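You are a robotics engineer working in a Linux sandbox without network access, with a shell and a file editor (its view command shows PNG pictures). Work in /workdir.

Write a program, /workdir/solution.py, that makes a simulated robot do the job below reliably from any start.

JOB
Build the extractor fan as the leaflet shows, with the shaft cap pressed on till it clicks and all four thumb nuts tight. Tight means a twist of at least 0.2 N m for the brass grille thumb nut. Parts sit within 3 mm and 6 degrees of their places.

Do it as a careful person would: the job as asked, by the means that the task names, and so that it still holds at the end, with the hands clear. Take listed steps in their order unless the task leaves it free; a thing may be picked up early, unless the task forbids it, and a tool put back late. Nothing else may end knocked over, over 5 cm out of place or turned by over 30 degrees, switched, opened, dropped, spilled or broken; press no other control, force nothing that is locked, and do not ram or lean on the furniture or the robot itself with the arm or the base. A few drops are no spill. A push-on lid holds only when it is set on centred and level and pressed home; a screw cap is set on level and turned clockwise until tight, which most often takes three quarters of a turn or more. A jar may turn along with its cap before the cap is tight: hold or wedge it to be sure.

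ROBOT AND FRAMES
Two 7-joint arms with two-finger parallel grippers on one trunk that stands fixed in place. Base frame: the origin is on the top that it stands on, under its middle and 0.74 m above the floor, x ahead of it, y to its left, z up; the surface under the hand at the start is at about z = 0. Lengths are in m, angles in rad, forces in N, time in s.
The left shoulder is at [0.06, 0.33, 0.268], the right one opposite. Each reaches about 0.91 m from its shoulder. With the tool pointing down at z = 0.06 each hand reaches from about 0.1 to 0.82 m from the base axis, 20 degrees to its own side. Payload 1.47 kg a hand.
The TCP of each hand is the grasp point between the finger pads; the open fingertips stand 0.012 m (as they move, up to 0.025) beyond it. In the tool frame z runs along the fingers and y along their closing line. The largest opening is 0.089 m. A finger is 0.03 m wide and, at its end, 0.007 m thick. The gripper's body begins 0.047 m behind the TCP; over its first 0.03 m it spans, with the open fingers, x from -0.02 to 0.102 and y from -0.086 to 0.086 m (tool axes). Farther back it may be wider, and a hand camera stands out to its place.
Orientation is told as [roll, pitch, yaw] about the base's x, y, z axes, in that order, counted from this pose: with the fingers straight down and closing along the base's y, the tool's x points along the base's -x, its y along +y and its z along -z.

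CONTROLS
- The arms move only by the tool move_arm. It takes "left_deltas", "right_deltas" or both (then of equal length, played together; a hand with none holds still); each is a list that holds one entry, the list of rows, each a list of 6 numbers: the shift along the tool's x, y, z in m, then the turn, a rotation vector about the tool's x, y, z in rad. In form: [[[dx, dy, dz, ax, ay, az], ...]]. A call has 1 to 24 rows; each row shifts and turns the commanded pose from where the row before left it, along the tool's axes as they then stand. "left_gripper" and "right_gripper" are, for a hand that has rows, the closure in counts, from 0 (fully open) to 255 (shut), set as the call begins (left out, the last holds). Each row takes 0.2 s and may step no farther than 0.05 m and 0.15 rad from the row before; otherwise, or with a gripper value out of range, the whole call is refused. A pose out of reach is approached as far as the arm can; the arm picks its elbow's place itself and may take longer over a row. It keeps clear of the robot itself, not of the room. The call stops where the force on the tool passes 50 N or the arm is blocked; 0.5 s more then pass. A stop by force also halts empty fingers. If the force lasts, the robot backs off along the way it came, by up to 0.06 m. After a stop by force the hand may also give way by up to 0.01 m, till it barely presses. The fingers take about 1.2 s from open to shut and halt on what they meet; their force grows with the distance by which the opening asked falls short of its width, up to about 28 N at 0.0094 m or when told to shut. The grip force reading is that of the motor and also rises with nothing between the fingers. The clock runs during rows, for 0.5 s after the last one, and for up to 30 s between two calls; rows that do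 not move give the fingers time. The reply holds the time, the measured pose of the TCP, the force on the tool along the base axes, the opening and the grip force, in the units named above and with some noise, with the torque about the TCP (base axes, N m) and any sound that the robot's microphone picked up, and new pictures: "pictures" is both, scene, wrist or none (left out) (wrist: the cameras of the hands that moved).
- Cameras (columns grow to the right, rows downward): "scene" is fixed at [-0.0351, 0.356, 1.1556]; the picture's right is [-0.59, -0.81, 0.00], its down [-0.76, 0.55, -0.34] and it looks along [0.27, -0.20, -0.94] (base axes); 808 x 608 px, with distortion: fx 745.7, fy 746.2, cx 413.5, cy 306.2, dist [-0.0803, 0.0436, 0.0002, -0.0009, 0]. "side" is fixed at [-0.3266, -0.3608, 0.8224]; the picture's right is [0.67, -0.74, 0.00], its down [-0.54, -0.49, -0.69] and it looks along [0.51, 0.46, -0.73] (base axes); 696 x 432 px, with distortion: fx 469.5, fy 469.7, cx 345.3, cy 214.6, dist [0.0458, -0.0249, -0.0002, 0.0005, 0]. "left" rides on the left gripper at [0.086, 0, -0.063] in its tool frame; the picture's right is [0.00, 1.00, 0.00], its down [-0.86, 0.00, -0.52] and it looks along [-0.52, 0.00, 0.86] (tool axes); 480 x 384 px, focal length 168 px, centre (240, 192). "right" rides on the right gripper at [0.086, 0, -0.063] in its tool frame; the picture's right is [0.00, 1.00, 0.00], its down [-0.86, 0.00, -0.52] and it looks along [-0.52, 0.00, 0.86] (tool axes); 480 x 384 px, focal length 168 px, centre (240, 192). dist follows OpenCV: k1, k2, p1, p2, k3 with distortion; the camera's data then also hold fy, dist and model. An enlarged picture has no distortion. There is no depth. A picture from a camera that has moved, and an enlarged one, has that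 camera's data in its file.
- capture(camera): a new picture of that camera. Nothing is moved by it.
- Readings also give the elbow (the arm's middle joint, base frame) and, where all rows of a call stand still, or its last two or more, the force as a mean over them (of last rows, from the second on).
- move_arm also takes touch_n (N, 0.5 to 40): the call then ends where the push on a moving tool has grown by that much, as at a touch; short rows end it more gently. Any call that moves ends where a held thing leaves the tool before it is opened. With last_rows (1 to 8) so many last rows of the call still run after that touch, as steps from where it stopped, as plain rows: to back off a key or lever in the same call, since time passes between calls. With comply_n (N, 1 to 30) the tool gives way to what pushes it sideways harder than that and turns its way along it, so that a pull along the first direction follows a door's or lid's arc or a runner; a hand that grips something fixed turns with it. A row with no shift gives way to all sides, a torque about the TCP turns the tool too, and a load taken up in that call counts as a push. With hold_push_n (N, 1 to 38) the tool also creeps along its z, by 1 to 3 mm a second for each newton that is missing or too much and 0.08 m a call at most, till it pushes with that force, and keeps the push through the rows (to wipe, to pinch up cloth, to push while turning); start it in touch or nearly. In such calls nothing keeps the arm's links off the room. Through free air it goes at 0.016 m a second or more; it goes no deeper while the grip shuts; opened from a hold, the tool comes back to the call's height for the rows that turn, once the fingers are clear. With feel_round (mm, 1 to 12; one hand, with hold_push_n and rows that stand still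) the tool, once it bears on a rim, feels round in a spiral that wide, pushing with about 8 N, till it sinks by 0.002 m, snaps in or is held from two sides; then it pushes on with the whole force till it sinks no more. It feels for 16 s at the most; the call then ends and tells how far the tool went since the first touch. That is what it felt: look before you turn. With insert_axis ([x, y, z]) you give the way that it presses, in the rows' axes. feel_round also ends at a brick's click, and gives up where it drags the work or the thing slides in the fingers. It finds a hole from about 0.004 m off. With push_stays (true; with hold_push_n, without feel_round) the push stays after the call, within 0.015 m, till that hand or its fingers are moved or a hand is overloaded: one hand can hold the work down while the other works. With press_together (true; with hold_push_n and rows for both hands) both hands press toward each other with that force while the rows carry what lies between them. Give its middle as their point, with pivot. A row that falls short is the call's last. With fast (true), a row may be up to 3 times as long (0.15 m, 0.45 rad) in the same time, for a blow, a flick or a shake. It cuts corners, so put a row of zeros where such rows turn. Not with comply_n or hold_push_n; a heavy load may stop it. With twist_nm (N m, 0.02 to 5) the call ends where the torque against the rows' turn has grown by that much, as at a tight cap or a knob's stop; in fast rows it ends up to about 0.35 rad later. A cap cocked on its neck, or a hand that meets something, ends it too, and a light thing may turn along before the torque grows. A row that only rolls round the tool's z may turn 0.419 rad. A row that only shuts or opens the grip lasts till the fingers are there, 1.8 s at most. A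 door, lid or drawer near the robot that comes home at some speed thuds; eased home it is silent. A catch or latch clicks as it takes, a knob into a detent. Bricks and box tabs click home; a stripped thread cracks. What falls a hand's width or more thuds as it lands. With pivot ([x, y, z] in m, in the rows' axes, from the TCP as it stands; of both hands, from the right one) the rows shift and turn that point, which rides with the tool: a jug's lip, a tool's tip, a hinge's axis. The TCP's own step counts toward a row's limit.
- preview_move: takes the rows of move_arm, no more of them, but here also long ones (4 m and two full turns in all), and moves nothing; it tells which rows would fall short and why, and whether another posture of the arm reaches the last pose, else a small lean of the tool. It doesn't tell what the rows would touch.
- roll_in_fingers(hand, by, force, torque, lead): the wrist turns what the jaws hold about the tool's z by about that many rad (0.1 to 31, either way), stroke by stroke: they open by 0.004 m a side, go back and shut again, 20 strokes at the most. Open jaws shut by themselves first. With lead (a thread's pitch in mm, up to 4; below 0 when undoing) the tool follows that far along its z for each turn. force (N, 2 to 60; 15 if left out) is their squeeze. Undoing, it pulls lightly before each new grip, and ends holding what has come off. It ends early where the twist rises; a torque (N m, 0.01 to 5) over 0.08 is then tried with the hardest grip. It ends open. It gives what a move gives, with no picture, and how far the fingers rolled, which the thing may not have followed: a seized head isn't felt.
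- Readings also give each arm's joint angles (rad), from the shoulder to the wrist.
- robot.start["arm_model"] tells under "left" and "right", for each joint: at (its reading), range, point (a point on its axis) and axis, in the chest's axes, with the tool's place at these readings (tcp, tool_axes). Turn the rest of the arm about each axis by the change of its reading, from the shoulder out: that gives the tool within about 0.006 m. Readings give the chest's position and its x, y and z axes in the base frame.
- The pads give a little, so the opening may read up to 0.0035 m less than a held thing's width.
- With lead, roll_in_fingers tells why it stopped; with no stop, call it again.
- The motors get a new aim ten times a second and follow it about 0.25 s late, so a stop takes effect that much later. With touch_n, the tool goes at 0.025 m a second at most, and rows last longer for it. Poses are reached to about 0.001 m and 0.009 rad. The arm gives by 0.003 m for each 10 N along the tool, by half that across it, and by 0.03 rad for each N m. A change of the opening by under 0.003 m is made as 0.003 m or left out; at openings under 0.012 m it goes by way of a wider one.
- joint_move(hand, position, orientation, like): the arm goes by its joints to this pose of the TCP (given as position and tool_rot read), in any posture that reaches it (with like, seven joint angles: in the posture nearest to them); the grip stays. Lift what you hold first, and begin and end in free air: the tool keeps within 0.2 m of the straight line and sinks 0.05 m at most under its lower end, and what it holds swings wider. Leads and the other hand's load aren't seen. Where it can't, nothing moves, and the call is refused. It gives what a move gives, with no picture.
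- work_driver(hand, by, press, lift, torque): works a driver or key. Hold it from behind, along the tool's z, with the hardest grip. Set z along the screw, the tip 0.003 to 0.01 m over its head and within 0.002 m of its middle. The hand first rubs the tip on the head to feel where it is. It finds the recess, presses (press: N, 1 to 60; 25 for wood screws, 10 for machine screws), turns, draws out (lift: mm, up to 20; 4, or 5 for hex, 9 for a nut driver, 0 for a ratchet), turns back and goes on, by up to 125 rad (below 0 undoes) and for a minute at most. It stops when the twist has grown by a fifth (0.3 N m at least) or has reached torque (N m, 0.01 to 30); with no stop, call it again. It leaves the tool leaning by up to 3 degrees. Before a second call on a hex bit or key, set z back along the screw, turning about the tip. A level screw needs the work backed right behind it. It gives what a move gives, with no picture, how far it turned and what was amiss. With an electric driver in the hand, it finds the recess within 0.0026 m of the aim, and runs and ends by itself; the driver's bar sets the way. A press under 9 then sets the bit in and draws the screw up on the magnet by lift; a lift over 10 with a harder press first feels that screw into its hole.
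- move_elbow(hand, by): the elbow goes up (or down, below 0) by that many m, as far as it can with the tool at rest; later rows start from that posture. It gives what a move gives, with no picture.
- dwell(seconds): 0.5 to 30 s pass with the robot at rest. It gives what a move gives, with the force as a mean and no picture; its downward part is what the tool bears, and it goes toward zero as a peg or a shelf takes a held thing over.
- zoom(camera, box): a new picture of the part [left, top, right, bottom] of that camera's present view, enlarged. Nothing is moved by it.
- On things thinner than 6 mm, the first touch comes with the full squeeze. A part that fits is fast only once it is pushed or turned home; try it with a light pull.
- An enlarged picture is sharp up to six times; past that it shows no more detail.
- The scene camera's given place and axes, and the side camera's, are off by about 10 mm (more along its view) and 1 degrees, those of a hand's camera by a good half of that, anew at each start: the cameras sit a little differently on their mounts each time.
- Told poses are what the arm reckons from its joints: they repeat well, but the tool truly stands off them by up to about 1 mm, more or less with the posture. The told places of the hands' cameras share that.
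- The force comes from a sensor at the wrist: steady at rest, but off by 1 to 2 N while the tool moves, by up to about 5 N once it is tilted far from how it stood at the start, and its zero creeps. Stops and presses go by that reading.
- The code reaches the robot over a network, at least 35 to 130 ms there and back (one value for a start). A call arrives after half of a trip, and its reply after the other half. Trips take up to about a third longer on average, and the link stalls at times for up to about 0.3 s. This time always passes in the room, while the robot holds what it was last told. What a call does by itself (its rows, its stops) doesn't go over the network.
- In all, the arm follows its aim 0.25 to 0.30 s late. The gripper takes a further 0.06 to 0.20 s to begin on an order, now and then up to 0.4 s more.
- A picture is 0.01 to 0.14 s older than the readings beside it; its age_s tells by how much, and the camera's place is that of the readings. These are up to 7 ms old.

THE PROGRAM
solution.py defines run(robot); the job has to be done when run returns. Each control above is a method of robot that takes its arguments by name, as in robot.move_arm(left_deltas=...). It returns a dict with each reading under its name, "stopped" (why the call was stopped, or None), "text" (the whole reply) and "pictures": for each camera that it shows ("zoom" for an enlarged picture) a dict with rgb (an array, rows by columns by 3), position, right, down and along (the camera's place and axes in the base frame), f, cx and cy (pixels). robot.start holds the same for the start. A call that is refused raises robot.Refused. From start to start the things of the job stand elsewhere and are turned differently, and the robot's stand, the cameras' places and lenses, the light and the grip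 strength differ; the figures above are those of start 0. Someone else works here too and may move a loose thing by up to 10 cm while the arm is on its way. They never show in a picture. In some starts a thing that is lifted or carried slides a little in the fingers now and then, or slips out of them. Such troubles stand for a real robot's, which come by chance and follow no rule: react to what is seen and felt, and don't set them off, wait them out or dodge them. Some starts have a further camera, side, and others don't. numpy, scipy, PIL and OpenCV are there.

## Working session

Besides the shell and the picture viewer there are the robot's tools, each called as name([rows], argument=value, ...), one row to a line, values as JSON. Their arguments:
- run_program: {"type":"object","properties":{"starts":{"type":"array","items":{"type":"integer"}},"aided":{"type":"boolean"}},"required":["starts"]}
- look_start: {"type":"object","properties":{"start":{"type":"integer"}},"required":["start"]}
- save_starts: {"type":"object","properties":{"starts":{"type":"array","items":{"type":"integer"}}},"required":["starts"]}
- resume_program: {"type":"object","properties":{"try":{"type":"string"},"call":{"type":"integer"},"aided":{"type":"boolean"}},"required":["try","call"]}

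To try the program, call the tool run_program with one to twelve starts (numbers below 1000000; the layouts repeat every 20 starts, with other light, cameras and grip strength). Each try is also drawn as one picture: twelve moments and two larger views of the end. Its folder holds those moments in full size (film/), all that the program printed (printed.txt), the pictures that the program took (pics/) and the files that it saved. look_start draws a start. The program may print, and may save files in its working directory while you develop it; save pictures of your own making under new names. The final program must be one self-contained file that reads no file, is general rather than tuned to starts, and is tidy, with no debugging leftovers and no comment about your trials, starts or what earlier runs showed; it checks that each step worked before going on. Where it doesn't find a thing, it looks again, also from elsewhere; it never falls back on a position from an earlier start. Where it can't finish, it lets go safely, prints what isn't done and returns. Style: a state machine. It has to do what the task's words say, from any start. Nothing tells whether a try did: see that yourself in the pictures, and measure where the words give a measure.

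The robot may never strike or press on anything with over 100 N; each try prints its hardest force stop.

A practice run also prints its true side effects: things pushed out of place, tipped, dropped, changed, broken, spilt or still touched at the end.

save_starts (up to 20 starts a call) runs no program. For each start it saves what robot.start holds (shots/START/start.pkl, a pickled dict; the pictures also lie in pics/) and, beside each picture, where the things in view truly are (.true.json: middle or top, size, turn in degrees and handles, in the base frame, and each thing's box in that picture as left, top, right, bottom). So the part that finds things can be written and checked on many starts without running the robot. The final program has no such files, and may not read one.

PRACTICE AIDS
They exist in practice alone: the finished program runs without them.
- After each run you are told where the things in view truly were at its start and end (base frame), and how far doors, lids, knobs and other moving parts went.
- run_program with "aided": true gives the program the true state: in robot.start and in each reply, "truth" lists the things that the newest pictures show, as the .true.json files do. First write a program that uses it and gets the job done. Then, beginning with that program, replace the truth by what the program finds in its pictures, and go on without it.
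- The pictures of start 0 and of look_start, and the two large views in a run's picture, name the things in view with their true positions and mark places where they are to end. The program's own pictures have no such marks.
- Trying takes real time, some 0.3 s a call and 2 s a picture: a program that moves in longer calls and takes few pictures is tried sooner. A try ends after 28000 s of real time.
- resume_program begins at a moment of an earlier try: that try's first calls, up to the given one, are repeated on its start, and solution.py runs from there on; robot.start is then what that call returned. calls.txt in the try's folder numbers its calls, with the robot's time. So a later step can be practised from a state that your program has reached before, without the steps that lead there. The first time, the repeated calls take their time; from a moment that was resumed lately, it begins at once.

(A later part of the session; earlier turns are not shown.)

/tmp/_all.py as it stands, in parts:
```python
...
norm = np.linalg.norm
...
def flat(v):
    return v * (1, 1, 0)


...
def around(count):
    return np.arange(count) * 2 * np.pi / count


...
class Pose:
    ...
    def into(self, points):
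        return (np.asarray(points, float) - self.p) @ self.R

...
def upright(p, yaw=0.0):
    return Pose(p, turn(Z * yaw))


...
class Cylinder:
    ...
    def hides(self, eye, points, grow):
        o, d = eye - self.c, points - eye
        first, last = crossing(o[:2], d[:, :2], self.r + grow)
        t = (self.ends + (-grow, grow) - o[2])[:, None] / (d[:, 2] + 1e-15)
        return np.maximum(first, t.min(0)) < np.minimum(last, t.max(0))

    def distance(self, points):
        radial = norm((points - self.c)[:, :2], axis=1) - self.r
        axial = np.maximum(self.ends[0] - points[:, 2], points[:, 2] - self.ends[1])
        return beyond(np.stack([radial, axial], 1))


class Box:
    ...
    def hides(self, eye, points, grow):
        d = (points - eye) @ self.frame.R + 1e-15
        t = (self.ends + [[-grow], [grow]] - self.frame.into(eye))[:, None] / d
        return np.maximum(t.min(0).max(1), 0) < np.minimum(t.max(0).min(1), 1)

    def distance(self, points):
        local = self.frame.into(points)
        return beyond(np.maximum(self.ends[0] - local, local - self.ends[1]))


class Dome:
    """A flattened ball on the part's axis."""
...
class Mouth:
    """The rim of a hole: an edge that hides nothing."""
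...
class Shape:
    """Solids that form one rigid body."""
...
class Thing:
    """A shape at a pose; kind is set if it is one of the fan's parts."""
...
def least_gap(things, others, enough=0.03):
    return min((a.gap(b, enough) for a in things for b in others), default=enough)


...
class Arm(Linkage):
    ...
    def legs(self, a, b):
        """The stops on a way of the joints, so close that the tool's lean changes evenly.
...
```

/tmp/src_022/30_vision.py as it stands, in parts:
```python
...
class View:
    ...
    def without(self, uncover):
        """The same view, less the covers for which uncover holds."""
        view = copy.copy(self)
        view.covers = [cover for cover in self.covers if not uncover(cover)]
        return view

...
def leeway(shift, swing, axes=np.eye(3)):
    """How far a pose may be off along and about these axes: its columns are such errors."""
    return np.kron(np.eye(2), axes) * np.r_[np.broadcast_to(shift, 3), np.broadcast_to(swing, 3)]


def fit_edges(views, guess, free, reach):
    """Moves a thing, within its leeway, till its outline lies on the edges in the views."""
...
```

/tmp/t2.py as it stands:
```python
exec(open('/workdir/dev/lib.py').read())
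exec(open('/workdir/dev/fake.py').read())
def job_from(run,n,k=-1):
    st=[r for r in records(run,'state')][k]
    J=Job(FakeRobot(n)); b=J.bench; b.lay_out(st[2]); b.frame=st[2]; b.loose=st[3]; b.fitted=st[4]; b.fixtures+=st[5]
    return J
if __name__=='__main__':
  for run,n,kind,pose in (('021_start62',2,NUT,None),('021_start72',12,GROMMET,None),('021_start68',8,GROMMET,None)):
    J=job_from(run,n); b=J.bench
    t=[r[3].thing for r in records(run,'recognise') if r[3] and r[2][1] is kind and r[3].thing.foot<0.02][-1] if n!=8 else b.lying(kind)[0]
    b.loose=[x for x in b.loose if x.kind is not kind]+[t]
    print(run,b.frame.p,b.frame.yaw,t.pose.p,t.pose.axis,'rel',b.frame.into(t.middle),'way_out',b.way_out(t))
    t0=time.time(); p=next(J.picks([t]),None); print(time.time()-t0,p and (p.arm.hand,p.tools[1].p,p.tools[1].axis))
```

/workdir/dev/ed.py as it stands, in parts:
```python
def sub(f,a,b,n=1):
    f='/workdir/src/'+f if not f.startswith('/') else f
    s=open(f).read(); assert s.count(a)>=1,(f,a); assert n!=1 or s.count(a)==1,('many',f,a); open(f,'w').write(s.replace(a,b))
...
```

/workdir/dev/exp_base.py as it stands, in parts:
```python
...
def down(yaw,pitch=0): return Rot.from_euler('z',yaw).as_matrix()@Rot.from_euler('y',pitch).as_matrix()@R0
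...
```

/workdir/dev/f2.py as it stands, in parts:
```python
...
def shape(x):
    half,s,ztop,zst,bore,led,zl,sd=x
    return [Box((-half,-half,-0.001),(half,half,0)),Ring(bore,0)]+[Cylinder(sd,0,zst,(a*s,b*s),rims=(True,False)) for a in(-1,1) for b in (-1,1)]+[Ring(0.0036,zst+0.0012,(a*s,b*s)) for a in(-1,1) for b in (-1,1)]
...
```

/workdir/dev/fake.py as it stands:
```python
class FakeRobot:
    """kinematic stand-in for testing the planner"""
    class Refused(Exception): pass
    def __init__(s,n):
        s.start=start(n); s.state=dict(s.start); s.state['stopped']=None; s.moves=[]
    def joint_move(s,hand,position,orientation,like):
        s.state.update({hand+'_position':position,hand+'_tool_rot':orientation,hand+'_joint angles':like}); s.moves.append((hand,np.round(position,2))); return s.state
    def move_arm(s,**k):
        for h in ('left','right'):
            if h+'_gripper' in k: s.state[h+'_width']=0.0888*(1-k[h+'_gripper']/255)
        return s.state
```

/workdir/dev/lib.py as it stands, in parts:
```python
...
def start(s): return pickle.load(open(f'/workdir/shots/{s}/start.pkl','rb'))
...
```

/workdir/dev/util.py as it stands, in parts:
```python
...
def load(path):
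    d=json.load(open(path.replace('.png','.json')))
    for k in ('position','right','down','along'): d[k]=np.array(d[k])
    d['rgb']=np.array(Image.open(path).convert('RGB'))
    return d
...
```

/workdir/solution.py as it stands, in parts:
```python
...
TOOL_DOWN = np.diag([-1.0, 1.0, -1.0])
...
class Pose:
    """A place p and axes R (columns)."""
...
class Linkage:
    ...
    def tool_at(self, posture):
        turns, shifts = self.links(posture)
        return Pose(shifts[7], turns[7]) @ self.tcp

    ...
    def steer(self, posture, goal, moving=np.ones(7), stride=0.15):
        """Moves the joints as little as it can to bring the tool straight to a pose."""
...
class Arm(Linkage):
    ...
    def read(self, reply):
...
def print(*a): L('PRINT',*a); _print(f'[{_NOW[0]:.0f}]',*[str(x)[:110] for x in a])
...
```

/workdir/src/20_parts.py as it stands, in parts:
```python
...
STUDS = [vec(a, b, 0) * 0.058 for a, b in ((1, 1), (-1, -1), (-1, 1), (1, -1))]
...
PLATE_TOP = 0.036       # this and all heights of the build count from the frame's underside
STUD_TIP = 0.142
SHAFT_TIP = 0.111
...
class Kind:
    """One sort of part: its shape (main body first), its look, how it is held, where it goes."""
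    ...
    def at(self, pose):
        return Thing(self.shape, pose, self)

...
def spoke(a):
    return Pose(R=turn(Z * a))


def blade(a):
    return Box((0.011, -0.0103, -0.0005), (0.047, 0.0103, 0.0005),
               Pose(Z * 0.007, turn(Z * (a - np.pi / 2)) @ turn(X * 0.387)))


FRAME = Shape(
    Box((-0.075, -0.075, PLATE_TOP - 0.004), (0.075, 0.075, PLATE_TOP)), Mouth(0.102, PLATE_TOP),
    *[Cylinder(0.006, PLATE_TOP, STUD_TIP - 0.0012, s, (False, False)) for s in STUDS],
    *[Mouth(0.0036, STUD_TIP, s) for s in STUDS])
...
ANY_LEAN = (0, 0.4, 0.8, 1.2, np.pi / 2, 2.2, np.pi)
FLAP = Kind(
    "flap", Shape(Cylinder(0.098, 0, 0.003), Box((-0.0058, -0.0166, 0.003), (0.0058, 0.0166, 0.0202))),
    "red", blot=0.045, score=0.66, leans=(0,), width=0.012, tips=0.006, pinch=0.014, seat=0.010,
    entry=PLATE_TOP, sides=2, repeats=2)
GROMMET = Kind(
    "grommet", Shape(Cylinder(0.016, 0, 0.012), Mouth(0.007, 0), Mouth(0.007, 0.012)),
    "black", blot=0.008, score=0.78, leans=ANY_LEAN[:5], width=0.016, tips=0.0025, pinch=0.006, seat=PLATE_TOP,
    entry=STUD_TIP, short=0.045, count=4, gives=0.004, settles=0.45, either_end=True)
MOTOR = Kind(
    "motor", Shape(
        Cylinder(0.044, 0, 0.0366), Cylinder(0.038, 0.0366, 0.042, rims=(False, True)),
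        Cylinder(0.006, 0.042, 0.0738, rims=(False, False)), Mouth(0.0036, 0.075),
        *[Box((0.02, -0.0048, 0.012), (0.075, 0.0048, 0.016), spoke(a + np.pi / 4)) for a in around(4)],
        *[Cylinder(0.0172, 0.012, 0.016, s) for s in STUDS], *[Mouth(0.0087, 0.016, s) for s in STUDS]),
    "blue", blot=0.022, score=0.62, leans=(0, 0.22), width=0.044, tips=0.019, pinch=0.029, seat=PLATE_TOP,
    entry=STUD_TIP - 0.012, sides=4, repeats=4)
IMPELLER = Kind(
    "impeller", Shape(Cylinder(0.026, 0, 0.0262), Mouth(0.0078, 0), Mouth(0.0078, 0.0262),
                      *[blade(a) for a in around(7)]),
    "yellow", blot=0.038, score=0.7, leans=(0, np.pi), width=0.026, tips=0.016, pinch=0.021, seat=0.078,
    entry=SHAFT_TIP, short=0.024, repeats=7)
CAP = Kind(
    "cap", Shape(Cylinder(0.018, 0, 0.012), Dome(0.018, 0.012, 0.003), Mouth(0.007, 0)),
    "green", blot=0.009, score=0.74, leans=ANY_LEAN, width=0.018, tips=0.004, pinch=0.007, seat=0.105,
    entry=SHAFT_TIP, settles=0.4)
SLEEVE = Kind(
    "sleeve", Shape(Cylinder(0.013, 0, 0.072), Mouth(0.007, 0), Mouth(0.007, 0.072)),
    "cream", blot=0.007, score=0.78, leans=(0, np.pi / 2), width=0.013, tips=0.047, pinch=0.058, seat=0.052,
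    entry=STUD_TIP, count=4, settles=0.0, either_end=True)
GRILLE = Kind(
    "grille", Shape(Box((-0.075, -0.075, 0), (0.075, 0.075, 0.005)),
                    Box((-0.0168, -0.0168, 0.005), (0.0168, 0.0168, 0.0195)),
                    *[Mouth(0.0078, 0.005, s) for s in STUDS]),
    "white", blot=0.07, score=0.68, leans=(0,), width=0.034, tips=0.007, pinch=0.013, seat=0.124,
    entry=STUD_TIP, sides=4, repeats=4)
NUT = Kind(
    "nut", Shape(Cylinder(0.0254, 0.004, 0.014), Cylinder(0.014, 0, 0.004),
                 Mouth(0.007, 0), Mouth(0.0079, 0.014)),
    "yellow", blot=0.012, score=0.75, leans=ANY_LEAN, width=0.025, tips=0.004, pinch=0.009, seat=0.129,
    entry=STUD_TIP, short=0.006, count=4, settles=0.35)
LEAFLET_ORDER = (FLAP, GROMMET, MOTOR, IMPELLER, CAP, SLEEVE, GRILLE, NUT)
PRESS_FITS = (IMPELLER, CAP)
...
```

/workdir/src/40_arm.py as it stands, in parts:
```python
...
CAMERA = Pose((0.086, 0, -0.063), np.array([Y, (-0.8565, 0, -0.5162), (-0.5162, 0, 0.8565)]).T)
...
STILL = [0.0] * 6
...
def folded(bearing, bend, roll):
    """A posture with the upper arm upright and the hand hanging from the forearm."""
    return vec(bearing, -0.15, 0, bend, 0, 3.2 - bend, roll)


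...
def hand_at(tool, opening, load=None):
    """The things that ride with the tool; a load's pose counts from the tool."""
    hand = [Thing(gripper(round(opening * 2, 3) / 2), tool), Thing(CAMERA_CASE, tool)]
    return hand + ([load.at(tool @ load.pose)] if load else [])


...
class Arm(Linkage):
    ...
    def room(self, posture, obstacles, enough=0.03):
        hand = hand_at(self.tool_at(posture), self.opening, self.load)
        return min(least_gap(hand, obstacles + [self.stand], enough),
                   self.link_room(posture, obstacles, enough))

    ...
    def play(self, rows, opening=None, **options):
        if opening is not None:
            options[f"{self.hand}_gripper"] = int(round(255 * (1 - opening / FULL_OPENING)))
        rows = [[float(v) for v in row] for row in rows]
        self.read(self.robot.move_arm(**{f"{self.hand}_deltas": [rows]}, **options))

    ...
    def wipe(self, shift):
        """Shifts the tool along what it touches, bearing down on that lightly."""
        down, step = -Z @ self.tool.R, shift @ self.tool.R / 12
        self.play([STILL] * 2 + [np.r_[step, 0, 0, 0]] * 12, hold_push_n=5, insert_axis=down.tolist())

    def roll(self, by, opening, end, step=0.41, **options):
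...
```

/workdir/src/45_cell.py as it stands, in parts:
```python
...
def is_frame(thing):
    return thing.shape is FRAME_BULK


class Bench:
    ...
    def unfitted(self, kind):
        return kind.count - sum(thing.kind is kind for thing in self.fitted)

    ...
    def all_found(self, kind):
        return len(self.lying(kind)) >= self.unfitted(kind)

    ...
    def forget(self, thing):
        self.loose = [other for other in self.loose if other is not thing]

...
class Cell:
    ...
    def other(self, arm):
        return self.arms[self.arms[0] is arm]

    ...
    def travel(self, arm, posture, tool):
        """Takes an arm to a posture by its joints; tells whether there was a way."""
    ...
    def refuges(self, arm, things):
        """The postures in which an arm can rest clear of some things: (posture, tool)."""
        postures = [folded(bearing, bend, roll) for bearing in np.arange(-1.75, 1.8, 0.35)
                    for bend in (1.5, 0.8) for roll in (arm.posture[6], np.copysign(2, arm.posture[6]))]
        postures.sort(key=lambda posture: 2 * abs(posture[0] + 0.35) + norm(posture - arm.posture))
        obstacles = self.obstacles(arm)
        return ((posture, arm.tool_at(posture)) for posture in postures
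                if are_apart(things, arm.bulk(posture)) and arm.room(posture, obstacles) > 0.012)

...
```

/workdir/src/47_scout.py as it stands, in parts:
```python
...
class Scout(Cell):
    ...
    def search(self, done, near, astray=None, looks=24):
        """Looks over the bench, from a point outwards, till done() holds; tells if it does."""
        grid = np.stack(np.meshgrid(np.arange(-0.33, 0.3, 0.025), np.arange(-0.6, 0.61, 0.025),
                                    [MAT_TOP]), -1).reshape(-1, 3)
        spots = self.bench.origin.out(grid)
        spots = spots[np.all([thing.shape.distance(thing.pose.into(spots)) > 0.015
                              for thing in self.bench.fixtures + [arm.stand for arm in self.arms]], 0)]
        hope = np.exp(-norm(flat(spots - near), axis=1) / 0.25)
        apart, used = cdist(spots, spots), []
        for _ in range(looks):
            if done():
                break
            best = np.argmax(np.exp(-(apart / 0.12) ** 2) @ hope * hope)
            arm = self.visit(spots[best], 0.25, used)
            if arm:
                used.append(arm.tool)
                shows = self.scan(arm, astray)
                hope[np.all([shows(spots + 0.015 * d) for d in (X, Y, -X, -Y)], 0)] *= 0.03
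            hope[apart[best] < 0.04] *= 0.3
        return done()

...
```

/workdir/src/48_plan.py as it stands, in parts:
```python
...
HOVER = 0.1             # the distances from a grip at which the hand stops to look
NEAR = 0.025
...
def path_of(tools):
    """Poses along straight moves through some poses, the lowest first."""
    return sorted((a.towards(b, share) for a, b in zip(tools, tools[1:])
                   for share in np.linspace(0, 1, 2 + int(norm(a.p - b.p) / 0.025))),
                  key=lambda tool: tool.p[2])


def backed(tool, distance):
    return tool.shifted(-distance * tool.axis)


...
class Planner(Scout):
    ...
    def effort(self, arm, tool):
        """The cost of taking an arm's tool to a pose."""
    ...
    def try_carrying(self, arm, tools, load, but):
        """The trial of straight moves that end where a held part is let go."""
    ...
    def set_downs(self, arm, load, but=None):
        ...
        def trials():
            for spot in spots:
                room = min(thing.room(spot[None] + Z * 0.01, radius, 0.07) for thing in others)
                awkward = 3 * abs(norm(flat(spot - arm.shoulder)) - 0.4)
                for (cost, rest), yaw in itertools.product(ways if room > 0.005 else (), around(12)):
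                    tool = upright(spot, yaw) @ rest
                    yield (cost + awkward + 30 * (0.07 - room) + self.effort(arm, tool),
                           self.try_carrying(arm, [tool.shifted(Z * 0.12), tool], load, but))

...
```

```bash
cd /workdir && cat dev/t_plan.py; cat src/10_geometry.py | sed -n 1,315p | grep -n "^def \|^class \|    def " | tr '\n' ' ' | cut -c1-2500
```

```text
exec(open('/workdir/dev/lib.py').read()); exec(open('/workdir/dev/data.py').read()); exec(open('/workdir/dev/fake.py').read())
# planner test on saved layouts with truth
def things_of(s):
    T={}
    for c in ('scene','side','left','right'):
        f=f'/workdir/shots/{s}/pics/000_{c}.true.json'
        if os.path.exists(f):
            for t in json.load(open(f))['things']: T[tuple(t['centre'])]=t
    return list(T.values())
_go=Cell.go
def go(self,arm,run,tool):
    ok=_go(self,arm,run,tool)
    if not ok and os.environ.get('DBG'):
        idle=self.other(arm); swept=[t for q in run for t in arm.bulk(q)]
        pk=list(self.refuges(idle,[])); cl=list(self.refuges(idle,swept))
        print('NOGO',arm.hand,'from',arm.tool.p.round(2),arm.posture.round(1),'to',tool.p.round(2),run[0].round(1),'idlegap',round(least_gap(swept,idle.bulk(),0.05),3),'park',len(pk),len(cl),'route alone',arm.route(run[0],self.obstacles(arm)) is not None,'rooms',[round(arm.room(q,self.obstacles(arm)),3) for q in (arm.posture,run[0])],
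          'idle',idle.tool.p.round(2),idle.posture.round(1),[(arm.route(run[0],self.obstacles(arm)+idle.bulk(p[0])) is not None, idle.route(p[0],self.obstacles(idle)+arm.bulk()) is not None) for p in cl[:4]])
    return ok
Cell.go=go
for s in map(int,sys.argv[1:]):
    r=FakeRobot(s); J=Job(r); b=J.bench; b.lay_out(upright(frame_xy(s)))
    for t in things_of(s):
        th=true_thing(t)
        if t['tilt']>3:
            k=th.kind; th=k.at(Pose(R=turn(np.radians(t['tilt'])*heading(np.radians(t['yaw'])))@th.pose.R))
            th=th.at(th.pose.shifted(vec(*t['centre'])-th.middle))
            lv=min((0,MAT_TOP),key=lambda z:abs(z-th.foot)); 
            if th.foot<0: th=th.at(th.pose.shifted(-Z*th.foot))
        b.loose.append(th)
    b.fixtures+=[Thing(PEG,x.pose) for x in b.lying(SLEEVE)]
    out=[]; T0=time.time()
    for kind in LEAFLET_ORDER:
        while b.unfitted(kind) and b.lying(kind):
            t0=time.time(); p=J.set_out(J.picks(b.lying(kind))); dt=time.time()-t0
            if not p:
                t0=time.time(); p=J.set_out(J.picks(b.neighbours(b.lying(kind)),True)); out.append('ASIDE')
            if not p:
                out.append(f'\n  NOPICK {kind.name} {[x.pose.p.round(3) for x in b.lying(kind)]} {dt:.1f}s\n'); th=b.lying(kind)[0]; b.forget(th); b.fitted.append(kind.at(Pose(b.seat(kind)))); continue
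            a=p.arm; k=p.thing.kind
            a.posture,a.tool=p.run[-1],p.tools[-1]
            b.forget(p.thing); a.load=p.load; a.opening=k.width
            pitch=angle(p.load.pose.axis,-Z); pin=p.load.pose.out(Z*k.pinch)
            tag=f'{k.name[:3]}:{a.hand[0]}'+(f' p{pitch:.2f} w{p.tools[1].R[2,0]:.2f} al{pin[0]*1e3:.0f} d{(fingertip(k.width)-pin[2])*1e3:.0f}' if pitch>0.16 or abs(pin[0])>1e-4 else '')+(f' o{p.opening-k.width:.3f}' if p.opening-k.width<0.01 else '')+(f' {dt:.0f}s' if dt>3 else '')
            if p.direct:
                f=J.set_out(J.fittings(a,a.load))
                if not f: tag+=' NOFIT'
                else: a.posture,a.tool=f.run[1],f.tools[1]
                a.load=None; part=kind.at(b.frame@Pose(b.seat(kind)))
                if kind is NUT:
                    q=J.set_out(J.descents(part,part.pose.p+Z*0.0055,NUT_OPENING))
                    tag+=f' scr{q.arm.hand[0]}{(len(q.run)-2)*ROLL_STEP:.1f}' if q else ' NOSCREW'
                if kind in PRESS_FITS:
                    q=J.set_out(J.descents(part,part.pose.p+Z*0.02,0.011)); tag+='' if q else ' NOPRESS'
                b.fitted.append(kind.at(Pose(b.seat(kind))))
            else:
                f=J.set_out(J.set_downs(a,a.load)); part=a.load.at(f.tools[1]@a.load.pose)
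                tag+=f' SET t{part.pose.tilt:.2f} drop{(part.foot-MAT_TOP)*1e3:.1f}'; a.load=None
                b.note(k.at(upright(flat(part.middle)+Z*MAT_TOP)) if part.pose.tilt<0.5 else part)
            out.append(tag)
    print(s,f'{time.time()-T0:.0f}s',len(r.moves),' | '.join(out),flush=True)
8:def vec(*v): 12:def unit(v): 16:def flat(v): 20:def heading(a): 24:def angle(a, b): 28:def wrap(a, period=2 * np.pi): 32:def around(count): 36:def turn(v): 41:def turn_of(R): 46:def tipping(a, b): 54:class Pose: 57:    def __init__(self, p=(0, 0, 0), R=np.eye(3)): 60:    def __matmul__(self, other): 63:    def inv(self): 66:    def out(self, points): 69:    def into(self, points): 72:    def shifted(self, d): 75:    def turned(self, v, about=None): 79:    def towards(self, other, share): 83:    def turn_to(self, other): 87:    def axis(self): 91:    def yaw(self): 95:    def tilt(self): 99:def upright(p, yaw=0.0): 103:def pointing_down(yaw, pitch=0.0): 112:def ring(centre, r, step, u=X, v=Y): 117:def line(a, b, step): 123:def crossing(o, d, r): 131:def beyond(excess): 136:class Cylinder: 137:    def __init__(self, diameter, z0, z1, at=(0, 0), rims=(True, True)): 142:    def edges(self, eye, step): 151:    def hides(self, eye, points, grow): 157:    def distance(self, points): 163:class Box: 164:    def __init__(self, low, high, frame=Pose()): 171:    def edges(self, eye, step): 174:    def hides(self, eye, points, grow): 179:    def distance(self, points): 184:class Dome: 187:    def __init__(self, diameter, z, rise): 191:    def edges(self, eye, step): 197:    def hides(self, eye, points, grow): 201:    def distance(self, points): 206:class Mouth: 209:    def __init__(self, diameter, z, at=(0, 0)): 213:    def edges(self, eye, step): 216:    def hides(self, eye, points,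 grow): 219:    def distance(self, points): 223:class Squashed: 226:    def __init__(self, solid, share): 230:    def edges(self, eye, step): 234:    def hides(self, eye, points, grow): 237:    def distance(self, points): 241:class Balls: 242:    def __init__(self, centres, radii): 246:    def hides(self, eye, points, grow): 250:    def distance(self, points): 254:class Shape: 257:    def __init__(self, *solids): 263:    def edges(self, eye, step): 266:    def hides(self, eye, points, grow=0.0): 269:    def distance(self, points): 273:class Thing: 276:    def __init__(self, shape, pose=Pose(), kind=None): 280:    def at(self, pose): 284:    def points(self): 288:    def foot(self): 291:    def hides(self, eye, points, grow=0.0): 299:    def room(self, points, radii=0.0, enough=0.03): 307:    def gap(self, other, enough=0.03): 314:def least_gap(things, others, enough=0.03): 
```

```bash
cd /workdir && export OMP_NUM_THREADS=1 && (timeout 560 python3 dev/t_plan.py 0 1 2 3 4 5 6 7 8 9 > /tmp/p0.txt 2>&1 & timeout 560 python3 dev/t_plan.py 10 11 12 13 14 15 16 17 18 19 > /tmp/p1.txt 2>&1; wait); cat /tmp/p0.txt /tmp/p1.txt | sed 's/ | [a-z]*:[lr] |/ |/g; s/ | [a-z]*:[lr] |/ |/g; s/ | [a-z]*:[lr] |/ |/g; s/ | [a-z]*:[lr] |/ |/g' | cut -c1-330
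```

```text
0 33s 59 fla:l | sle:l 18s | nut:l scrl6.2 | nut:l scrl6.5 | nut:l scrr3.8
1 39s 58 fla:l | gro:l p0.15 w0.15 al6 d1 6s | sle:l 19s | nut:l scrl6.2 | nut:l scrl6.5 | nut:l p0.45 w-0.43 al11 d5 SET t0.00 drop0.0 | nut:l scrr3.8
2 17s 51 fla:l | gro:r p0.30 w0.29 al-11 d3 | nut:r scrr5.5 | nut:l scrl5.5 | nut:l scrl6.0
3 11s 49 fla:l | nut:r scrr5.2 | nut:r scrr6.0 | nut:r p0.30 w-0.29 al6 d5 scrr5.5
4 26s 64 fla:l | ASIDE | nut:r p0.15 w0.15 al-6 d5 4s SET t0.00 drop-0.0 | cap:r p1.50 w-0.07 al-11 d3 5s SET t0.30 drop0.0 | nut:r scrr5.5 | nut:l scrl5.8 | nut:l scrl6.2
5 19s 54 fla:l | gro:r p0.00 w0.00 al6 d3 6s | nut:r scrr5.8 | nut:l p0.00 w0.00 al-6 d5 scrl5.8 | nut:l p0.60 w-0.56 al11 d4 SET t0.00 drop0.0 | nut:l scrl6.2
6 41s 68 fla:l | gro:r p0.90 w0.78 al-11 d1 16s SET t0.00 drop0.0 | cap:r p1.20 w-0.37 al0 d1 12s SET t0.30 drop5.3 | sle:l p0.30 w-0.29 al0 d11 | nut:r scrr5.8 | nut:l scrl6.0 | nut:l scrl6.0
7 12s 50 fla:l | nut:r scrr5.2 | nut:l scrl5.5 | nut:r p0.30 w-0.29 al6 d5 scrr5.2
8 36s 68 fla:l | gro:r p0.30 w-0.29 al6 d1 | gro:r p1.35 w-0.58 al11 d4 SET t1.42 drop0.0 | gro:r p1.50 w-0.22 al-6 d1 16s SET t0.30 drop3.1 | sle:l p0.30 w-0.29 al0 d11 | nut:r scrr5.8 | nut:l scrl6.0 | nut:l p0.45 w-0.43 al11 d5 SET t0.00 drop0.0 | nut:l scrl6.5
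9 15s 61 fla:l | sle:l p0.30 w-0.29 al-0 d11 | nut:l scrl6.0 | nut:l scrl6.0 | nut:r p0.30 w-0.61 al0 d1 scrr5.5
10 12s 53 fla:l | nut:r scrr5.5 | nut:l scrl5.5 | nut:l scrl6.0
11 25s 78 fla:l | gro:r 5s | cap:r p0.00 w0.00 al6 d3 | nut:r scrr5.5 | nut:l p0.00 w0.76 al-11 d1 scrl5.5 | nut:l p0.90 w0.78 al-11 d5 5s SET t0.00 drop0.0 | nut:l scrl6.0
12 32s 67 fla:l | gro:r 3s | gro:r p0.30 w-0.29 al6 d1 5s | nut:r scrr5.8 | nut:l p0.45 w0.43 al-11 d5 8s SET t0.00 drop0.0 | nut:l scrl6.0 | nut:l p0.45 w0.16 al-6 d1 6s SET t0.00 drop0.0 | nut:l scrl6.5
13 25s 58 fla:l | gro:r p0.00 w0.00 al-6 d4 | nut:r 4s scrr5.5 | nut:r scrr6.0 | nut:r 3s scrr5.8
14 19s 49 fla:l | nut:r scrr5.8 | nut:r 4s scrr5.5 | nut:r 4s scrr5.8
15 18s 47 fla:l | gro:l p0.00 w0.00 al-6 d3 | gro:r p0.00 w0.00 al-6 d4 | nut:l scrl5.5 | nut:l scrl5.5 | nut:l 5s scrl6.0
16 12s 53 fla:l | gro:l p0.00 w0.00 al-6 d4 | nut:r scrr5.8 | nut:l scrl6.0 | nut:l scrl6.2
17 25s 48 fla:l | gro:l p0.30 w-0.29 al6 d1 7s | gro:l p0.60 w-0.56 al11 d1 SET t0.00 drop0.0 | sle:l p0.30 w0.29 al-0 d11 | nut:l scrl6.2 | nut:l scrl6.2 | nut:l p0.45 w-0.43 al11 d5 SET t0.00 drop0.0 | nut:l scrr5.8
18 15s 53 fla:l | gro:l p0.00 w0.00 al-6 d4 | cap:r p0.00 w0.00 al-6 d3 | nut:r scrr5.8 | nut:l scrl5.8 | nut:l p0.30 w0.29 al-6 d5 3s scrl6.2
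19 18s 48 fla:l | nut:r scrr5.5 | nut:r scrr5.5 | nut:r 4s scrr5.5
```

```bash
cd /workdir && export OMP_NUM_THREADS=1 && cat > /tmp/w7.py <<'E'
__name__='x'
exec(open('/tmp/t2.py').read())
J=job_from('022_start84',4,4); b=J.bench; a=J.arms[1]
def P(q,p,r):
    tool=Pose(p,Rotation.from_euler('xyz',r).as_matrix()@TOOL_DOWN); return a.steer(np.array(q),tool),tool
def E(t): return Rotation.from_matrix(t.R@TOOL_DOWN).as_euler('xyz').round(4)
q1,t1=P([1.9,-1.0,-.7,3.0,-.6,1.2,-.6],[.1418,-.1394,.2093],[.002,-.077,-.784])
q2,t2=P([1.5,.3,.0,2.1,-.5,1.8,2.8],[.2079,-.0568,.1568],[-.005,1.168,2.091])
L=[(a.tool_at(q).p.round(4).tolist(),E(a.tool_at(q)).tolist(),q.round(3).tolist()) for q in a.legs(q1,q2)]
open('/workdir/solution.py','w').write(f'''LEGS={L}
def run(robot):
    print(robot.start.get("right_joint angles"))
    r=robot.dwell(seconds=0.5); print(r["time"],r["right_joint angles"])
    for p,o,q in LEGS:
        r=robot.joint_move(hand="right",position=p,orientation=o,like=q); print(r["time"],q,r["right_joint angles"],r["stopped"])
''')
print(len(L),q1)
E
python3 /tmp/w7.py
```

```text
4 [ 1.9113 -1.1167 -0.5089  2.7833 -0.5043  1.4964 -0.6149]
```

resume_program(try="022_start84", call=294, aided=true)

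```text
start 84: the program ran to its end; ended at 437 s after 5 calls; force stops 0; side effects: fn grommet is still touched; picture: runs/023_start84/film.png
truly, at the start (base frame, m): red draft flap middle [0.455, 0.22, 0.02], turned -90.0 degrees; fan motor middle [0.477, 0.437, 0.047], turned -35.0 degrees; yellow impeller middle [0.46, -0.09, 0.022], turned -90.0 degrees; white fan grille middle [0.474, -0.243, 0.019], turned -93.0 degrees; rubber grommet middle [0.379, 0.22, 0.015], turned -11.0 degrees; cream spacer sleeve middle [0.31, 0.29, 0.045], turned -90.0 degrees; rubber grommet middle [0.09, 0.171, 0.006], turned -76.0 degrees; cream spacer sleeve middle [0.24, 0.29, 0.045], turned -90.0 degrees; rubber grommet middle [0.376, -0.125, 0.015], turned -157.0 degrees; cream spacer sleeve middle [0.31, -0.17, 0.045], turned -90.0 degrees; rubber grommet middle [0.141, -0.138, 0.006], turned -122.0 degrees; cream spacer sleeve middle [0.24, -0.17, 0.045], turned -90.0 degrees; green shaft cap middle [0.284, -0.373, 0.009], turned 5.0 degrees; brass grille thumb nut middle [0.31, 0.328, 0.016], turned -74.0 degrees; brass grille thumb nut middle [0.215, 0.399, 0.016], turned 96.0 degrees; brass grille thumb nut middle [0.268, -0.39, 0.007], turned -122.0 degrees
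truly, at the end (base frame, m): red draft flap middle [0.33, 0.059, 0.03], turned -90.0 degrees; fan motor middle [0.477, 0.437, 0.047], turned -35.0 degrees; yellow impeller middle [0.46, -0.09, 0.022], turned -90.0 degrees; white fan grille middle [0.474, -0.243, 0.019], turned -93.0 degrees; rubber grommet middle [0.388, 0.118, 0.051], turned -9.0 degrees; cream spacer sleeve middle [0.31, 0.29, 0.045], turned -90.0 degrees; rubber grommet middle [0.272, 0.119, 0.051], turned -68.0 degrees; cream spacer sleeve middle [0.24, 0.29, 0.045], turned -90.0 degrees; rubber grommet middle [0.271, 0.002, 0.051], turned -159.0 degrees; cream spacer sleeve middle [0.31, -0.17, 0.045], turned -90.0 degrees; rubber grommet middle [0.215, -0.07, 0.138], turned 7.0 degrees; cream spacer sleeve middle [0.24, -0.17, 0.045], turned -90.0 degrees; green shaft cap middle [0.284, -0.373, 0.009], turned 5.0 degrees; brass grille thumb nut middle [0.31, 0.328, 0.016], turned -74.0 degrees; brass grille thumb nut middle [0.215, 0.399, 0.016], turned 96.0 degrees; brass grille thumb nut middle [0.268, -0.39, 0.007], turned -122.0 degrees
[1.895, -1.108, -0.499, 2.784, -0.494, 1.489, -0.628]
430.1 [1.895, -1.108, -0.499, 2.784, -0.494, 1.489, -0.628]
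432.0 [1.81, -0.751, -0.38, 2.607, -0.514, 1.568, 0.231] [1.733, -0.735, -0.321, 2.613, -0.485, 1.543, 0.19] None
433.8 [1.71, -0.385, -0.25, 2.431, -0.524, 1.64, 1.077] [1.632, -0.384, -0.183, 2.435, -0.511, 1.625, 1.054] None
435.6 [1.609, -0.02, -0.121, 2.255, -0.534, 1.712, 1.922] [1.539, -0.016, -0.054, 2.251, -0.532, 1.712, 1.92] None
437.4 [1.508, 0.346, 0.009, 2.078, -0.544, 1.784, 2.768] [1.501, 0.347, 0.016, 2.077, -0.545, 1.784, 2.772] None
```

```bash
cd /workdir && awk 'length>100 {print FILENAME":"FNR": "$0}' src/*.py | sed 's/^src\///'
```

```text
20_parts.py:41:         yaws = around(1 + int(2 * np.pi / self.repeats / step)) / self.repeats if self.repeats else [0]
20_parts.py:60:     *[Box((0.051, -0.075, PLATE_TOP - 0.005), (0.075, 0.075, PLATE_TOP), spoke(a)) for a in around(4)],
20_parts.py:67:     "flap", Shape(Cylinder(0.098, 0, 0.003), Box((-0.0058, -0.0166, 0.003), (0.0058, 0.0166, 0.0202))),
20_parts.py:72:     "black", blot=0.008, score=0.78, leans=ANY_LEAN[:5], width=0.016, tips=0.0025, pinch=0.006, seat=PLATE_TOP,
20_parts.py:78:         *[Box((0.02, -0.0048, 0.012), (0.075, 0.0048, 0.016), spoke(a + np.pi / 4)) for a in around(4)],
20_parts.py:79:         *[Cylinder(0.0172, 0.012, 0.016, s) for s in STUDS], *[Mouth(0.0087, 0.016, s) for s in STUDS]),
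20_parts.py:80:     "blue", blot=0.022, score=0.62, leans=(0, 0.22), width=0.044, tips=0.019, pinch=0.029, seat=PLATE_TOP,
20_parts.py:85:     "yellow", blot=0.038, score=0.7, leans=(0, np.pi), width=0.026, tips=0.016, pinch=0.021, seat=0.078,
20_parts.py:89:     "green", blot=0.009, score=0.74, leans=ANY_LEAN, width=0.018, tips=0.004, pinch=0.007, seat=0.105,
20_parts.py:93:     "cream", blot=0.007, score=0.78, leans=(0, np.pi / 2), width=0.013, tips=0.047, pinch=0.058, seat=0.052,
20_parts.py:104:     "yellow", blot=0.012, score=0.75, leans=ANY_LEAN, width=0.025, tips=0.004, pinch=0.009, seat=0.129,
30_vision.py:170:     fits = [fit_edges([view], Thing(FRAME, upright(p, yaw)), leeway(0.015, (0.02, 0.02, 0.1)), 0.007)
35_find.py:147:     """Turns a cap over if need be: its outline is much the same from both ends, but for the hole."""
35_find.py:162:     """A part stood upright on one of the levels if the picture allows, and not sunk in the floor."""
40_arm.py:203:             if norm(p - start - share * (end - start)) > 0.15 or p[2] < min(start[2], end[2]) - 0.03:
40_arm.py:337:         self.play([STILL] * 2, feel_round=5, hold_push_n=10, insert_axis=(-Z @ self.tool.R).tolist())
40_arm.py:342:         self.play([STILL] * 2 + [np.r_[step, 0, 0, 0]] * 12, hold_push_n=5, insert_axis=down.tolist())
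45_cell.py:77:         self.loose = [other for other in self.loose if other is not part and self.unfitted(other.kind)]
45_cell.py:151:                     for bend in (1.5, 0.8) for roll in (arm.posture[6], np.copysign(2, arm.posture[6]))]
45_cell.py:158:         return any(self.travel(arm, *refuge) for refuge in itertools.islice(self.refuges(arm, things), 5))
45_cell.py:201:             eye, hand, obstacles = (tool @ CAMERA).p, hand_at(tool, arm.opening), self.obstacles(arm)
47_scout.py:52:         bare = view.without(lambda cover: is_frame(cover) or cover.kind and cover not in bench.loose)
47_scout.py:76:                               for thing in self.bench.fixtures + [arm.stand for arm in self.arms]], 0)]
47_scout.py:129:         view = self.view(arm, point, 1.3 * kind.shape.radius + 0.012 + norm(point - guesses[0].middle))
47_scout.py:131:         fit = max((fit_edges([plain], guess, leeway((0.001, 0.001, 0.002), (0.02, 0.02, 0.06)), 0.003)
48_plan.py:65:         yaws = np.pi / 2 + around(kind.sides) if kind.sides else np.arctan2(*slope[1::-1]) + around(24)
48_plan.py:126:         return max(np.any([other.hides((backed(tool, d) @ CAMERA).p, points) for other in others], 0).mean()
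48_plan.py:138:         if not fingers or least_gap([load.at(t @ load.pose) for t in path_of(tools)], others) < 0.001:
48_plan.py:156:                     cost = (self.effort(arm, backed(Pose(pinch, axes), 0.02)) + 1.5 * (1 + axes[2, 2])
48_plan.py:212:                 for lean, yaw, arm in itertools.product(leans if ways else (), around(8), self.arms):
48_plan.py:240:         others = [thing for thing in self.obstacles(arm, but) + [arm.stand] if thing not in bench.floor]
48_plan.py:247:                 for (cost, rest), yaw in itertools.product(ways if room > 0.005 else (), around(12)):
48_plan.py:267:                 yield max(self.effort(arm, tool) for tool in tools[:2]), self.try_carrying(arm, tools, load, but)
50_job.py:74:         self.search(lambda: bench.all_found(kind), self.last_seen, kind if self.setbacks else None, 3)
50_job.py:198:         heights = [0] if self.fastened or kind is GROMMET else np.arange(0, kind.short + 0.005, 0.006)
50_job.py:201:             guesses = [kind.at(bench.frame @ upright(bench.seat(kind) + Z * z, spin)) for z in heights]
50_job.py:391:         fits = norm(off[:2]) < 0.003 and max(pose.tilt, abs(spin)) < 0.1 and -0.004 < off[2] < highest
```

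```bash
cd /workdir && export OMP_NUM_THREADS=1 && cat > /tmp/e2.py <<'E'
exec(open('/workdir/dev/ed.py').read())
f='20_parts.py'
sub(f,'''        yaws = around(1 + int(2 * np.pi / self.repeats / step)) / self.repeats if self.repeats else [0]
''','''        yaws = [0]
        if self.repeats:
            yaws = around(1 + int(2 * np.pi / self.repeats / step)) / self.repeats
''')
sub(f,'''(0.075, 0.075, PLATE_TOP), spoke(a)) for a in around(4)],''','''(0.075, 0.075, PLATE_TOP), spoke(a))
      for a in around(4)],''')
s=open('/workdir/src/'+f).read()
a=s.index('FLAP = Kind('); b=s.index('LEAFLET_ORDER =')
s=s[:a]+'''FLAP = Kind(
    "flap", Shape(Cylinder(0.098, 0, 0.003),
                  Box((-0.0058, -0.0166, 0.003), (0.0058, 0.0166, 0.0202))),
    "red", blot=0.045, score=0.66, leans=(0,), width=0.012, tips=0.006, pinch=0.014,
    seat=0.010, entry=PLATE_TOP, sides=2, repeats=2)
GROMMET = Kind(
    "grommet", Shape(Cylinder(0.016, 0, 0.012), Mouth(0.007, 0), Mouth(0.007, 0.012)),
    "black", blot=0.008, score=0.78, leans=ANY_LEAN[:5], width=0.016, tips=0.0025, pinch=0.006,
    seat=PLATE_TOP, entry=STUD_TIP, short=0.045, count=4, gives=0.004, settles=0.45,
    either_end=True)
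MOTOR = Kind(
    "motor", Shape(Cylinder(0.044, 0, 0.0366), Cylinder(0.038, 0.0366, 0.042, rims=(False, True)),
                   Cylinder(0.006, 0.042, 0.0738, rims=(False, False)), Mouth(0.0036, 0.075),
                   *[Box((0.02, -0.0048, 0.012), (0.075, 0.0048, 0.016), spoke(a + np.pi / 4))
                     for a in around(4)],
                   *[Cylinder(0.0172, 0.012, 0.016, s) for s in STUDS],
                   *[Mouth(0.0087, 0.016, s) for s in STUDS]),
    "blue", blot=0.022, score=0.62, leans=(0, 0.22), width=0.044, tips=0.019, pinch=0.029,
    seat=PLATE_TOP, entry=STUD_TIP - 0.012, sides=4, repeats=4)
IMPELLER = Kind(
    "impeller", Shape(Cylinder(0.026, 0, 0.0262), Mouth(0.0078, 0), Mouth(0.0078, 0.0262),
                      *[blade(a) for a in around(7)]),
    "yellow", blot=0.038, score=0.7, leans=(0, np.pi), width=0.026, tips=0.016, pinch=0.021,
    seat=0.078, entry=SHAFT_TIP, short=0.024, repeats=7)
CAP = Kind(
    "cap", Shape(Cylinder(0.018, 0, 0.012), Dome(0.018, 0.012, 0.003), Mouth(0.007, 0)),
    "green", blot=0.009, score=0.74, leans=ANY_LEAN, width=0.018, tips=0.004, pinch=0.007,
    seat=0.105, entry=SHAFT_TIP, settles=0.4)
SLEEVE = Kind(
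    "sleeve", Shape(Cylinder(0.013, 0, 0.072), Mouth(0.007, 0), Mouth(0.007, 0.072)),
    "cream", blot=0.007, score=0.78, leans=(0, np.pi / 2), width=0.013, tips=0.047, pinch=0.058,
    seat=0.052, entry=STUD_TIP, count=4, settles=0.0, either_end=True)
GRILLE = Kind(
    "grille", Shape(Box((-0.075, -0.075, 0), (0.075, 0.075, 0.005)),
                    Box((-0.0168, -0.0168, 0.005), (0.0168, 0.0168, 0.0195)),
                    *[Mouth(0.0078, 0.005, s) for s in STUDS]),
    "white", blot=0.07, score=0.68, leans=(0,), width=0.034, tips=0.007, pinch=0.013,
    seat=0.124, entry=STUD_TIP, sides=4, repeats=4)
NUT = Kind(
    "nut", Shape(Cylinder(0.0254, 0.004, 0.014), Cylinder(0.014, 0, 0.004),
                 Mouth(0.007, 0), Mouth(0.0079, 0.014)),
    "yellow", blot=0.012, score=0.75, leans=ANY_LEAN, width=0.025, tips=0.004, pinch=0.009,
    seat=0.129, entry=STUD_TIP, short=0.006, count=4, settles=0.35)
'''+s[b:]
open('/workdir/src/'+f,'w').write(s)
sub('30_vision.py','''    fits = [fit_edges([view], Thing(FRAME, upright(p, yaw)), leeway(0.015, (0.02, 0.02, 0.1)), 0.007)
''','''    free = leeway(0.015, (0.02, 0.02, 0.1))
    fits = [fit_edges([view], Thing(FRAME, upright(p, yaw)), free, 0.007)
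''')
f='35_find.py'
sub(f,'Turns a cap over if need be: its outline is much the same from both ends, but for the hole.','Turns a cap over if need be: only its dark hole tells the one end from the other.')
sub(f,'A part stood upright on one of the levels if the picture allows, and not sunk in the floor.','A part stood upright on one of the levels if the view allows, and not sunk in the floor.')
f='40_arm.py'
sub(f,'''            if norm(p - start - share * (end - start)) > 0.15 or p[2] < min(start[2], end[2]) - 0.03:
                return False
            if self.room(posture, obstacles) < margin:
''','''            if (norm(p - start - share * (end - start)) > 0.15
                    or p[2] < min(start[2], end[2]) - 0.03
                    or self.room(posture, obstacles) < margin):
''')
sub(f,'''        self.play([STILL] * 2, feel_round=5, hold_push_n=10, insert_axis=(-Z @ self.tool.R).tolist())
''','''        down = (-Z @ self.tool.R).tolist()
        self.play([STILL] * 2, feel_round=5, hold_push_n=10, insert_axis=down)
''')
sub(f,'''        down, step = -Z @ self.tool.R, shift @ self.tool.R / 12
        self.play([STILL] * 2 + [np.r_[step, 0, 0, 0]] * 12, hold_push_n=5, insert_axis=down.tolist())
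''','''        down, step = (-Z @ self.tool.R).tolist(), shift @ self.tool.R / 12
        self.play([STILL] * 2 + [np.r_[step, 0, 0, 0]] * 12, hold_push_n=5, insert_axis=down)
''')
f='45_cell.py'
sub(f,'''        self.loose = [other for other in self.loose if other is not part and self.unfitted(other.kind)]
''','''        self.forget(part)
        self.loose = [other for other in self.loose if self.unfitted(other.kind)]
''')
sub(f,'''        postures = [folded(bearing, bend, roll) for bearing in np.arange(-1.75, 1.8, 0.35)
                    for bend in (1.5, 0.8) for roll in (arm.posture[6], np.copysign(2, arm.posture[6]))]
''','''        rolls = arm.posture[6], np.copysign(2, arm.posture[6])
        postures = [folded(bearing, bend, roll) for bearing in np.arange(-1.75, 1.8, 0.35)
                    for bend in (1.5, 0.8) for roll in rolls]
''')
sub(f,'''        return any(self.travel(arm, *refuge) for refuge in itertools.islice(self.refuges(arm, things), 5))
''','''        refuges = itertools.islice(self.refuges(arm, things), 5)
        return any(self.travel(arm, *refuge) for refuge in refuges)
''')
sub(f,'''            eye, hand, obstacles = (tool @ CAMERA).p, hand_at(tool, arm.opening), self.obstacles(arm)
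''','''            eye, hand = (tool @ CAMERA).p, hand_at(tool, arm.opening)
            obstacles = self.obstacles(arm)
''')
f='47_scout.py'
sub(f,'''        bare = view.without(lambda cover: is_frame(cover) or cover.kind and cover not in bench.loose)
''','''        bare = view.without(
            lambda cover: is_frame(cover) or cover.kind and cover not in bench.loose)
''')
sub(f,'''        spots = spots[np.all([thing.shape.distance(thing.pose.into(spots)) > 0.015
                              for thing in self.bench.fixtures + [arm.stand for arm in self.arms]], 0)]
''','''        for thing in self.bench.fixtures + [arm.stand for arm in self.arms]:
            spots = spots[thing.shape.distance(thing.pose.into(spots)) > 0.015]
''')
sub(f,'''        view = self.view(arm, point, 1.3 * kind.shape.radius + 0.012 + norm(point - guesses[0].middle))
''','''        spread = norm(point - guesses[0].middle)
        view = self.view(arm, point, 1.3 * kind.shape.radius + 0.012 + spread)
''')
sub(f,'''        fit = max((fit_edges([plain], guess, leeway((0.001, 0.001, 0.002), (0.02, 0.02, 0.06)), 0.003)
                   for guess in guesses), key=lambda fit: fit.score)
''','''        free = leeway((0.001, 0.001, 0.002), (0.02, 0.02, 0.06))
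        fit = max((fit_edges([plain], guess, free, 0.003) for guess in guesses),
                  key=lambda fit: fit.score)
''')
f='48_plan.py'
sub(f,'''        yaws = np.pi / 2 + around(kind.sides) if kind.sides else np.arctan2(*slope[1::-1]) + around(24)
''','''        yaws = around(kind.sides or 24) + (np.pi / 2 if kind.sides else np.arctan2(*slope[1::-1]))
''')
sub(f,'''        return max(np.any([other.hides((backed(tool, d) @ CAMERA).p, points) for other in others], 0).mean()
                   for d in (HOVER, NEAR))
''','''        eyes = [(backed(tool, distance) @ CAMERA).p for distance in (HOVER, NEAR)]
        return max(np.any([other.hides(eye, points) for other in others], 0).mean() for eye in eyes)
''')
sub(f,'''        if not fingers or least_gap([load.at(t @ load.pose) for t in path_of(tools)], others) < 0.001:
''','''        carried = [load.at(tool @ load.pose) for tool in path_of(tools)]
        if not fingers or least_gap(carried, others) < 0.001:
''')
sub(f,'''                    cost = (self.effort(arm, backed(Pose(pinch, axes), 0.02)) + 1.5 * (1 + axes[2, 2])
                            + min(3 * abs(pitch), 3) + 3 * (not direct))
''','''                    cost = (self.effort(arm, backed(Pose(pinch, axes), 0.02))
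                            + 1.5 * (1 + axes[2, 2]) + min(3 * abs(pitch), 3) + 3 * (not direct))
''')
sub(f,'''                for lean, yaw, arm in itertools.product(leans if ways else (), around(8), self.arms):
''','''                if not ways:
                    continue
                for lean, yaw, arm in itertools.product(leans, around(8), self.arms):
''')
sub(f,'''        others = [thing for thing in self.obstacles(arm, but) + [arm.stand] if thing not in bench.floor]
''','''        others = [thing for thing in self.obstacles(arm, but) + [arm.stand]
                  if thing not in bench.floor]
''')
sub(f,'''                awkward = 3 * abs(norm(flat(spot - arm.shoulder)) - 0.4)
                for (cost, rest), yaw in itertools.product(ways if room > 0.005 else (), around(12)):
''','''                if room <= 0.005:
                    continue
                awkward = 3 * abs(norm(flat(spot - arm.shoulder)) - 0.4)
                for (cost, rest), yaw in itertools.product(ways, around(12)):
''')
sub(f,'''                yield max(self.effort(arm, tool) for tool in tools[:2]), self.try_carrying(arm, tools, load, but)
''','''                yield (max(self.effort(arm, tool) for tool in tools[:2]),
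                       self.try_carrying(arm, tools, load, but))
''')
f='50_job.py'
sub(f,'''        self.search(lambda: bench.all_found(kind), self.last_seen, kind if self.setbacks else None, 3)
''','''        astray = kind if self.setbacks else None
        self.search(lambda: bench.all_found(kind), self.last_seen, astray, 3)
''')
sub(f,'''        heights = [0] if self.fastened or kind is GROMMET else np.arange(0, kind.short + 0.005, 0.006)
''','''        highest = 0 if self.fastened or kind is GROMMET else kind.short
''')
sub(f,'''            guesses = [kind.at(bench.frame @ upright(bench.seat(kind) + Z * z, spin)) for z in heights]
''','''            guesses = [kind.at(bench.frame @ upright(bench.seat(kind) + Z * z, spin))
                       for z in np.arange(0, highest + 0.005, 0.006)]
''')
sub(f,'''        fits = norm(off[:2]) < 0.003 and max(pose.tilt, abs(spin)) < 0.1 and -0.004 < off[2] < highest
''','''        fits = (norm(off[:2]) < 0.003 and max(pose.tilt, abs(spin)) < 0.1
                and -0.004 < off[2] < highest)
''')
E
python3 /tmp/e2.py; awk 'length>100 {print FILENAME":"FNR": "$0}' src/*.py; timeout 200 python3 dev/t_plan.py 3 4 | cut -c1-200; python3 -m pyflakes --version 2>/dev/null; dev/mk.sh dev/hook.py dev/drive.py
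```

```text
3 11s 49 fla:l | gro:l | gro:l | gro:l | gro:l | mot:l | imp:r | cap:r | sle:r | sle:r | sle:r | sle:r | gri:r | nut:r scrr5.2 | nut:r scrr6.0 | nut:r p0.30 w-0.29 al6 d5 scrr5.5
4 26s 64 fla:l | gro:l | gro:l | gro:l | gro:r | mot:l | imp:l | ASIDE | nut:r p0.15 w0.15 al-6 d5 4s SET t0.00 drop-0.0 | cap:r p1.50 w-0.07 al-11 d3 5s SET t0.30 drop0.0 | cap:r | sle:r | sle:r | sl
```

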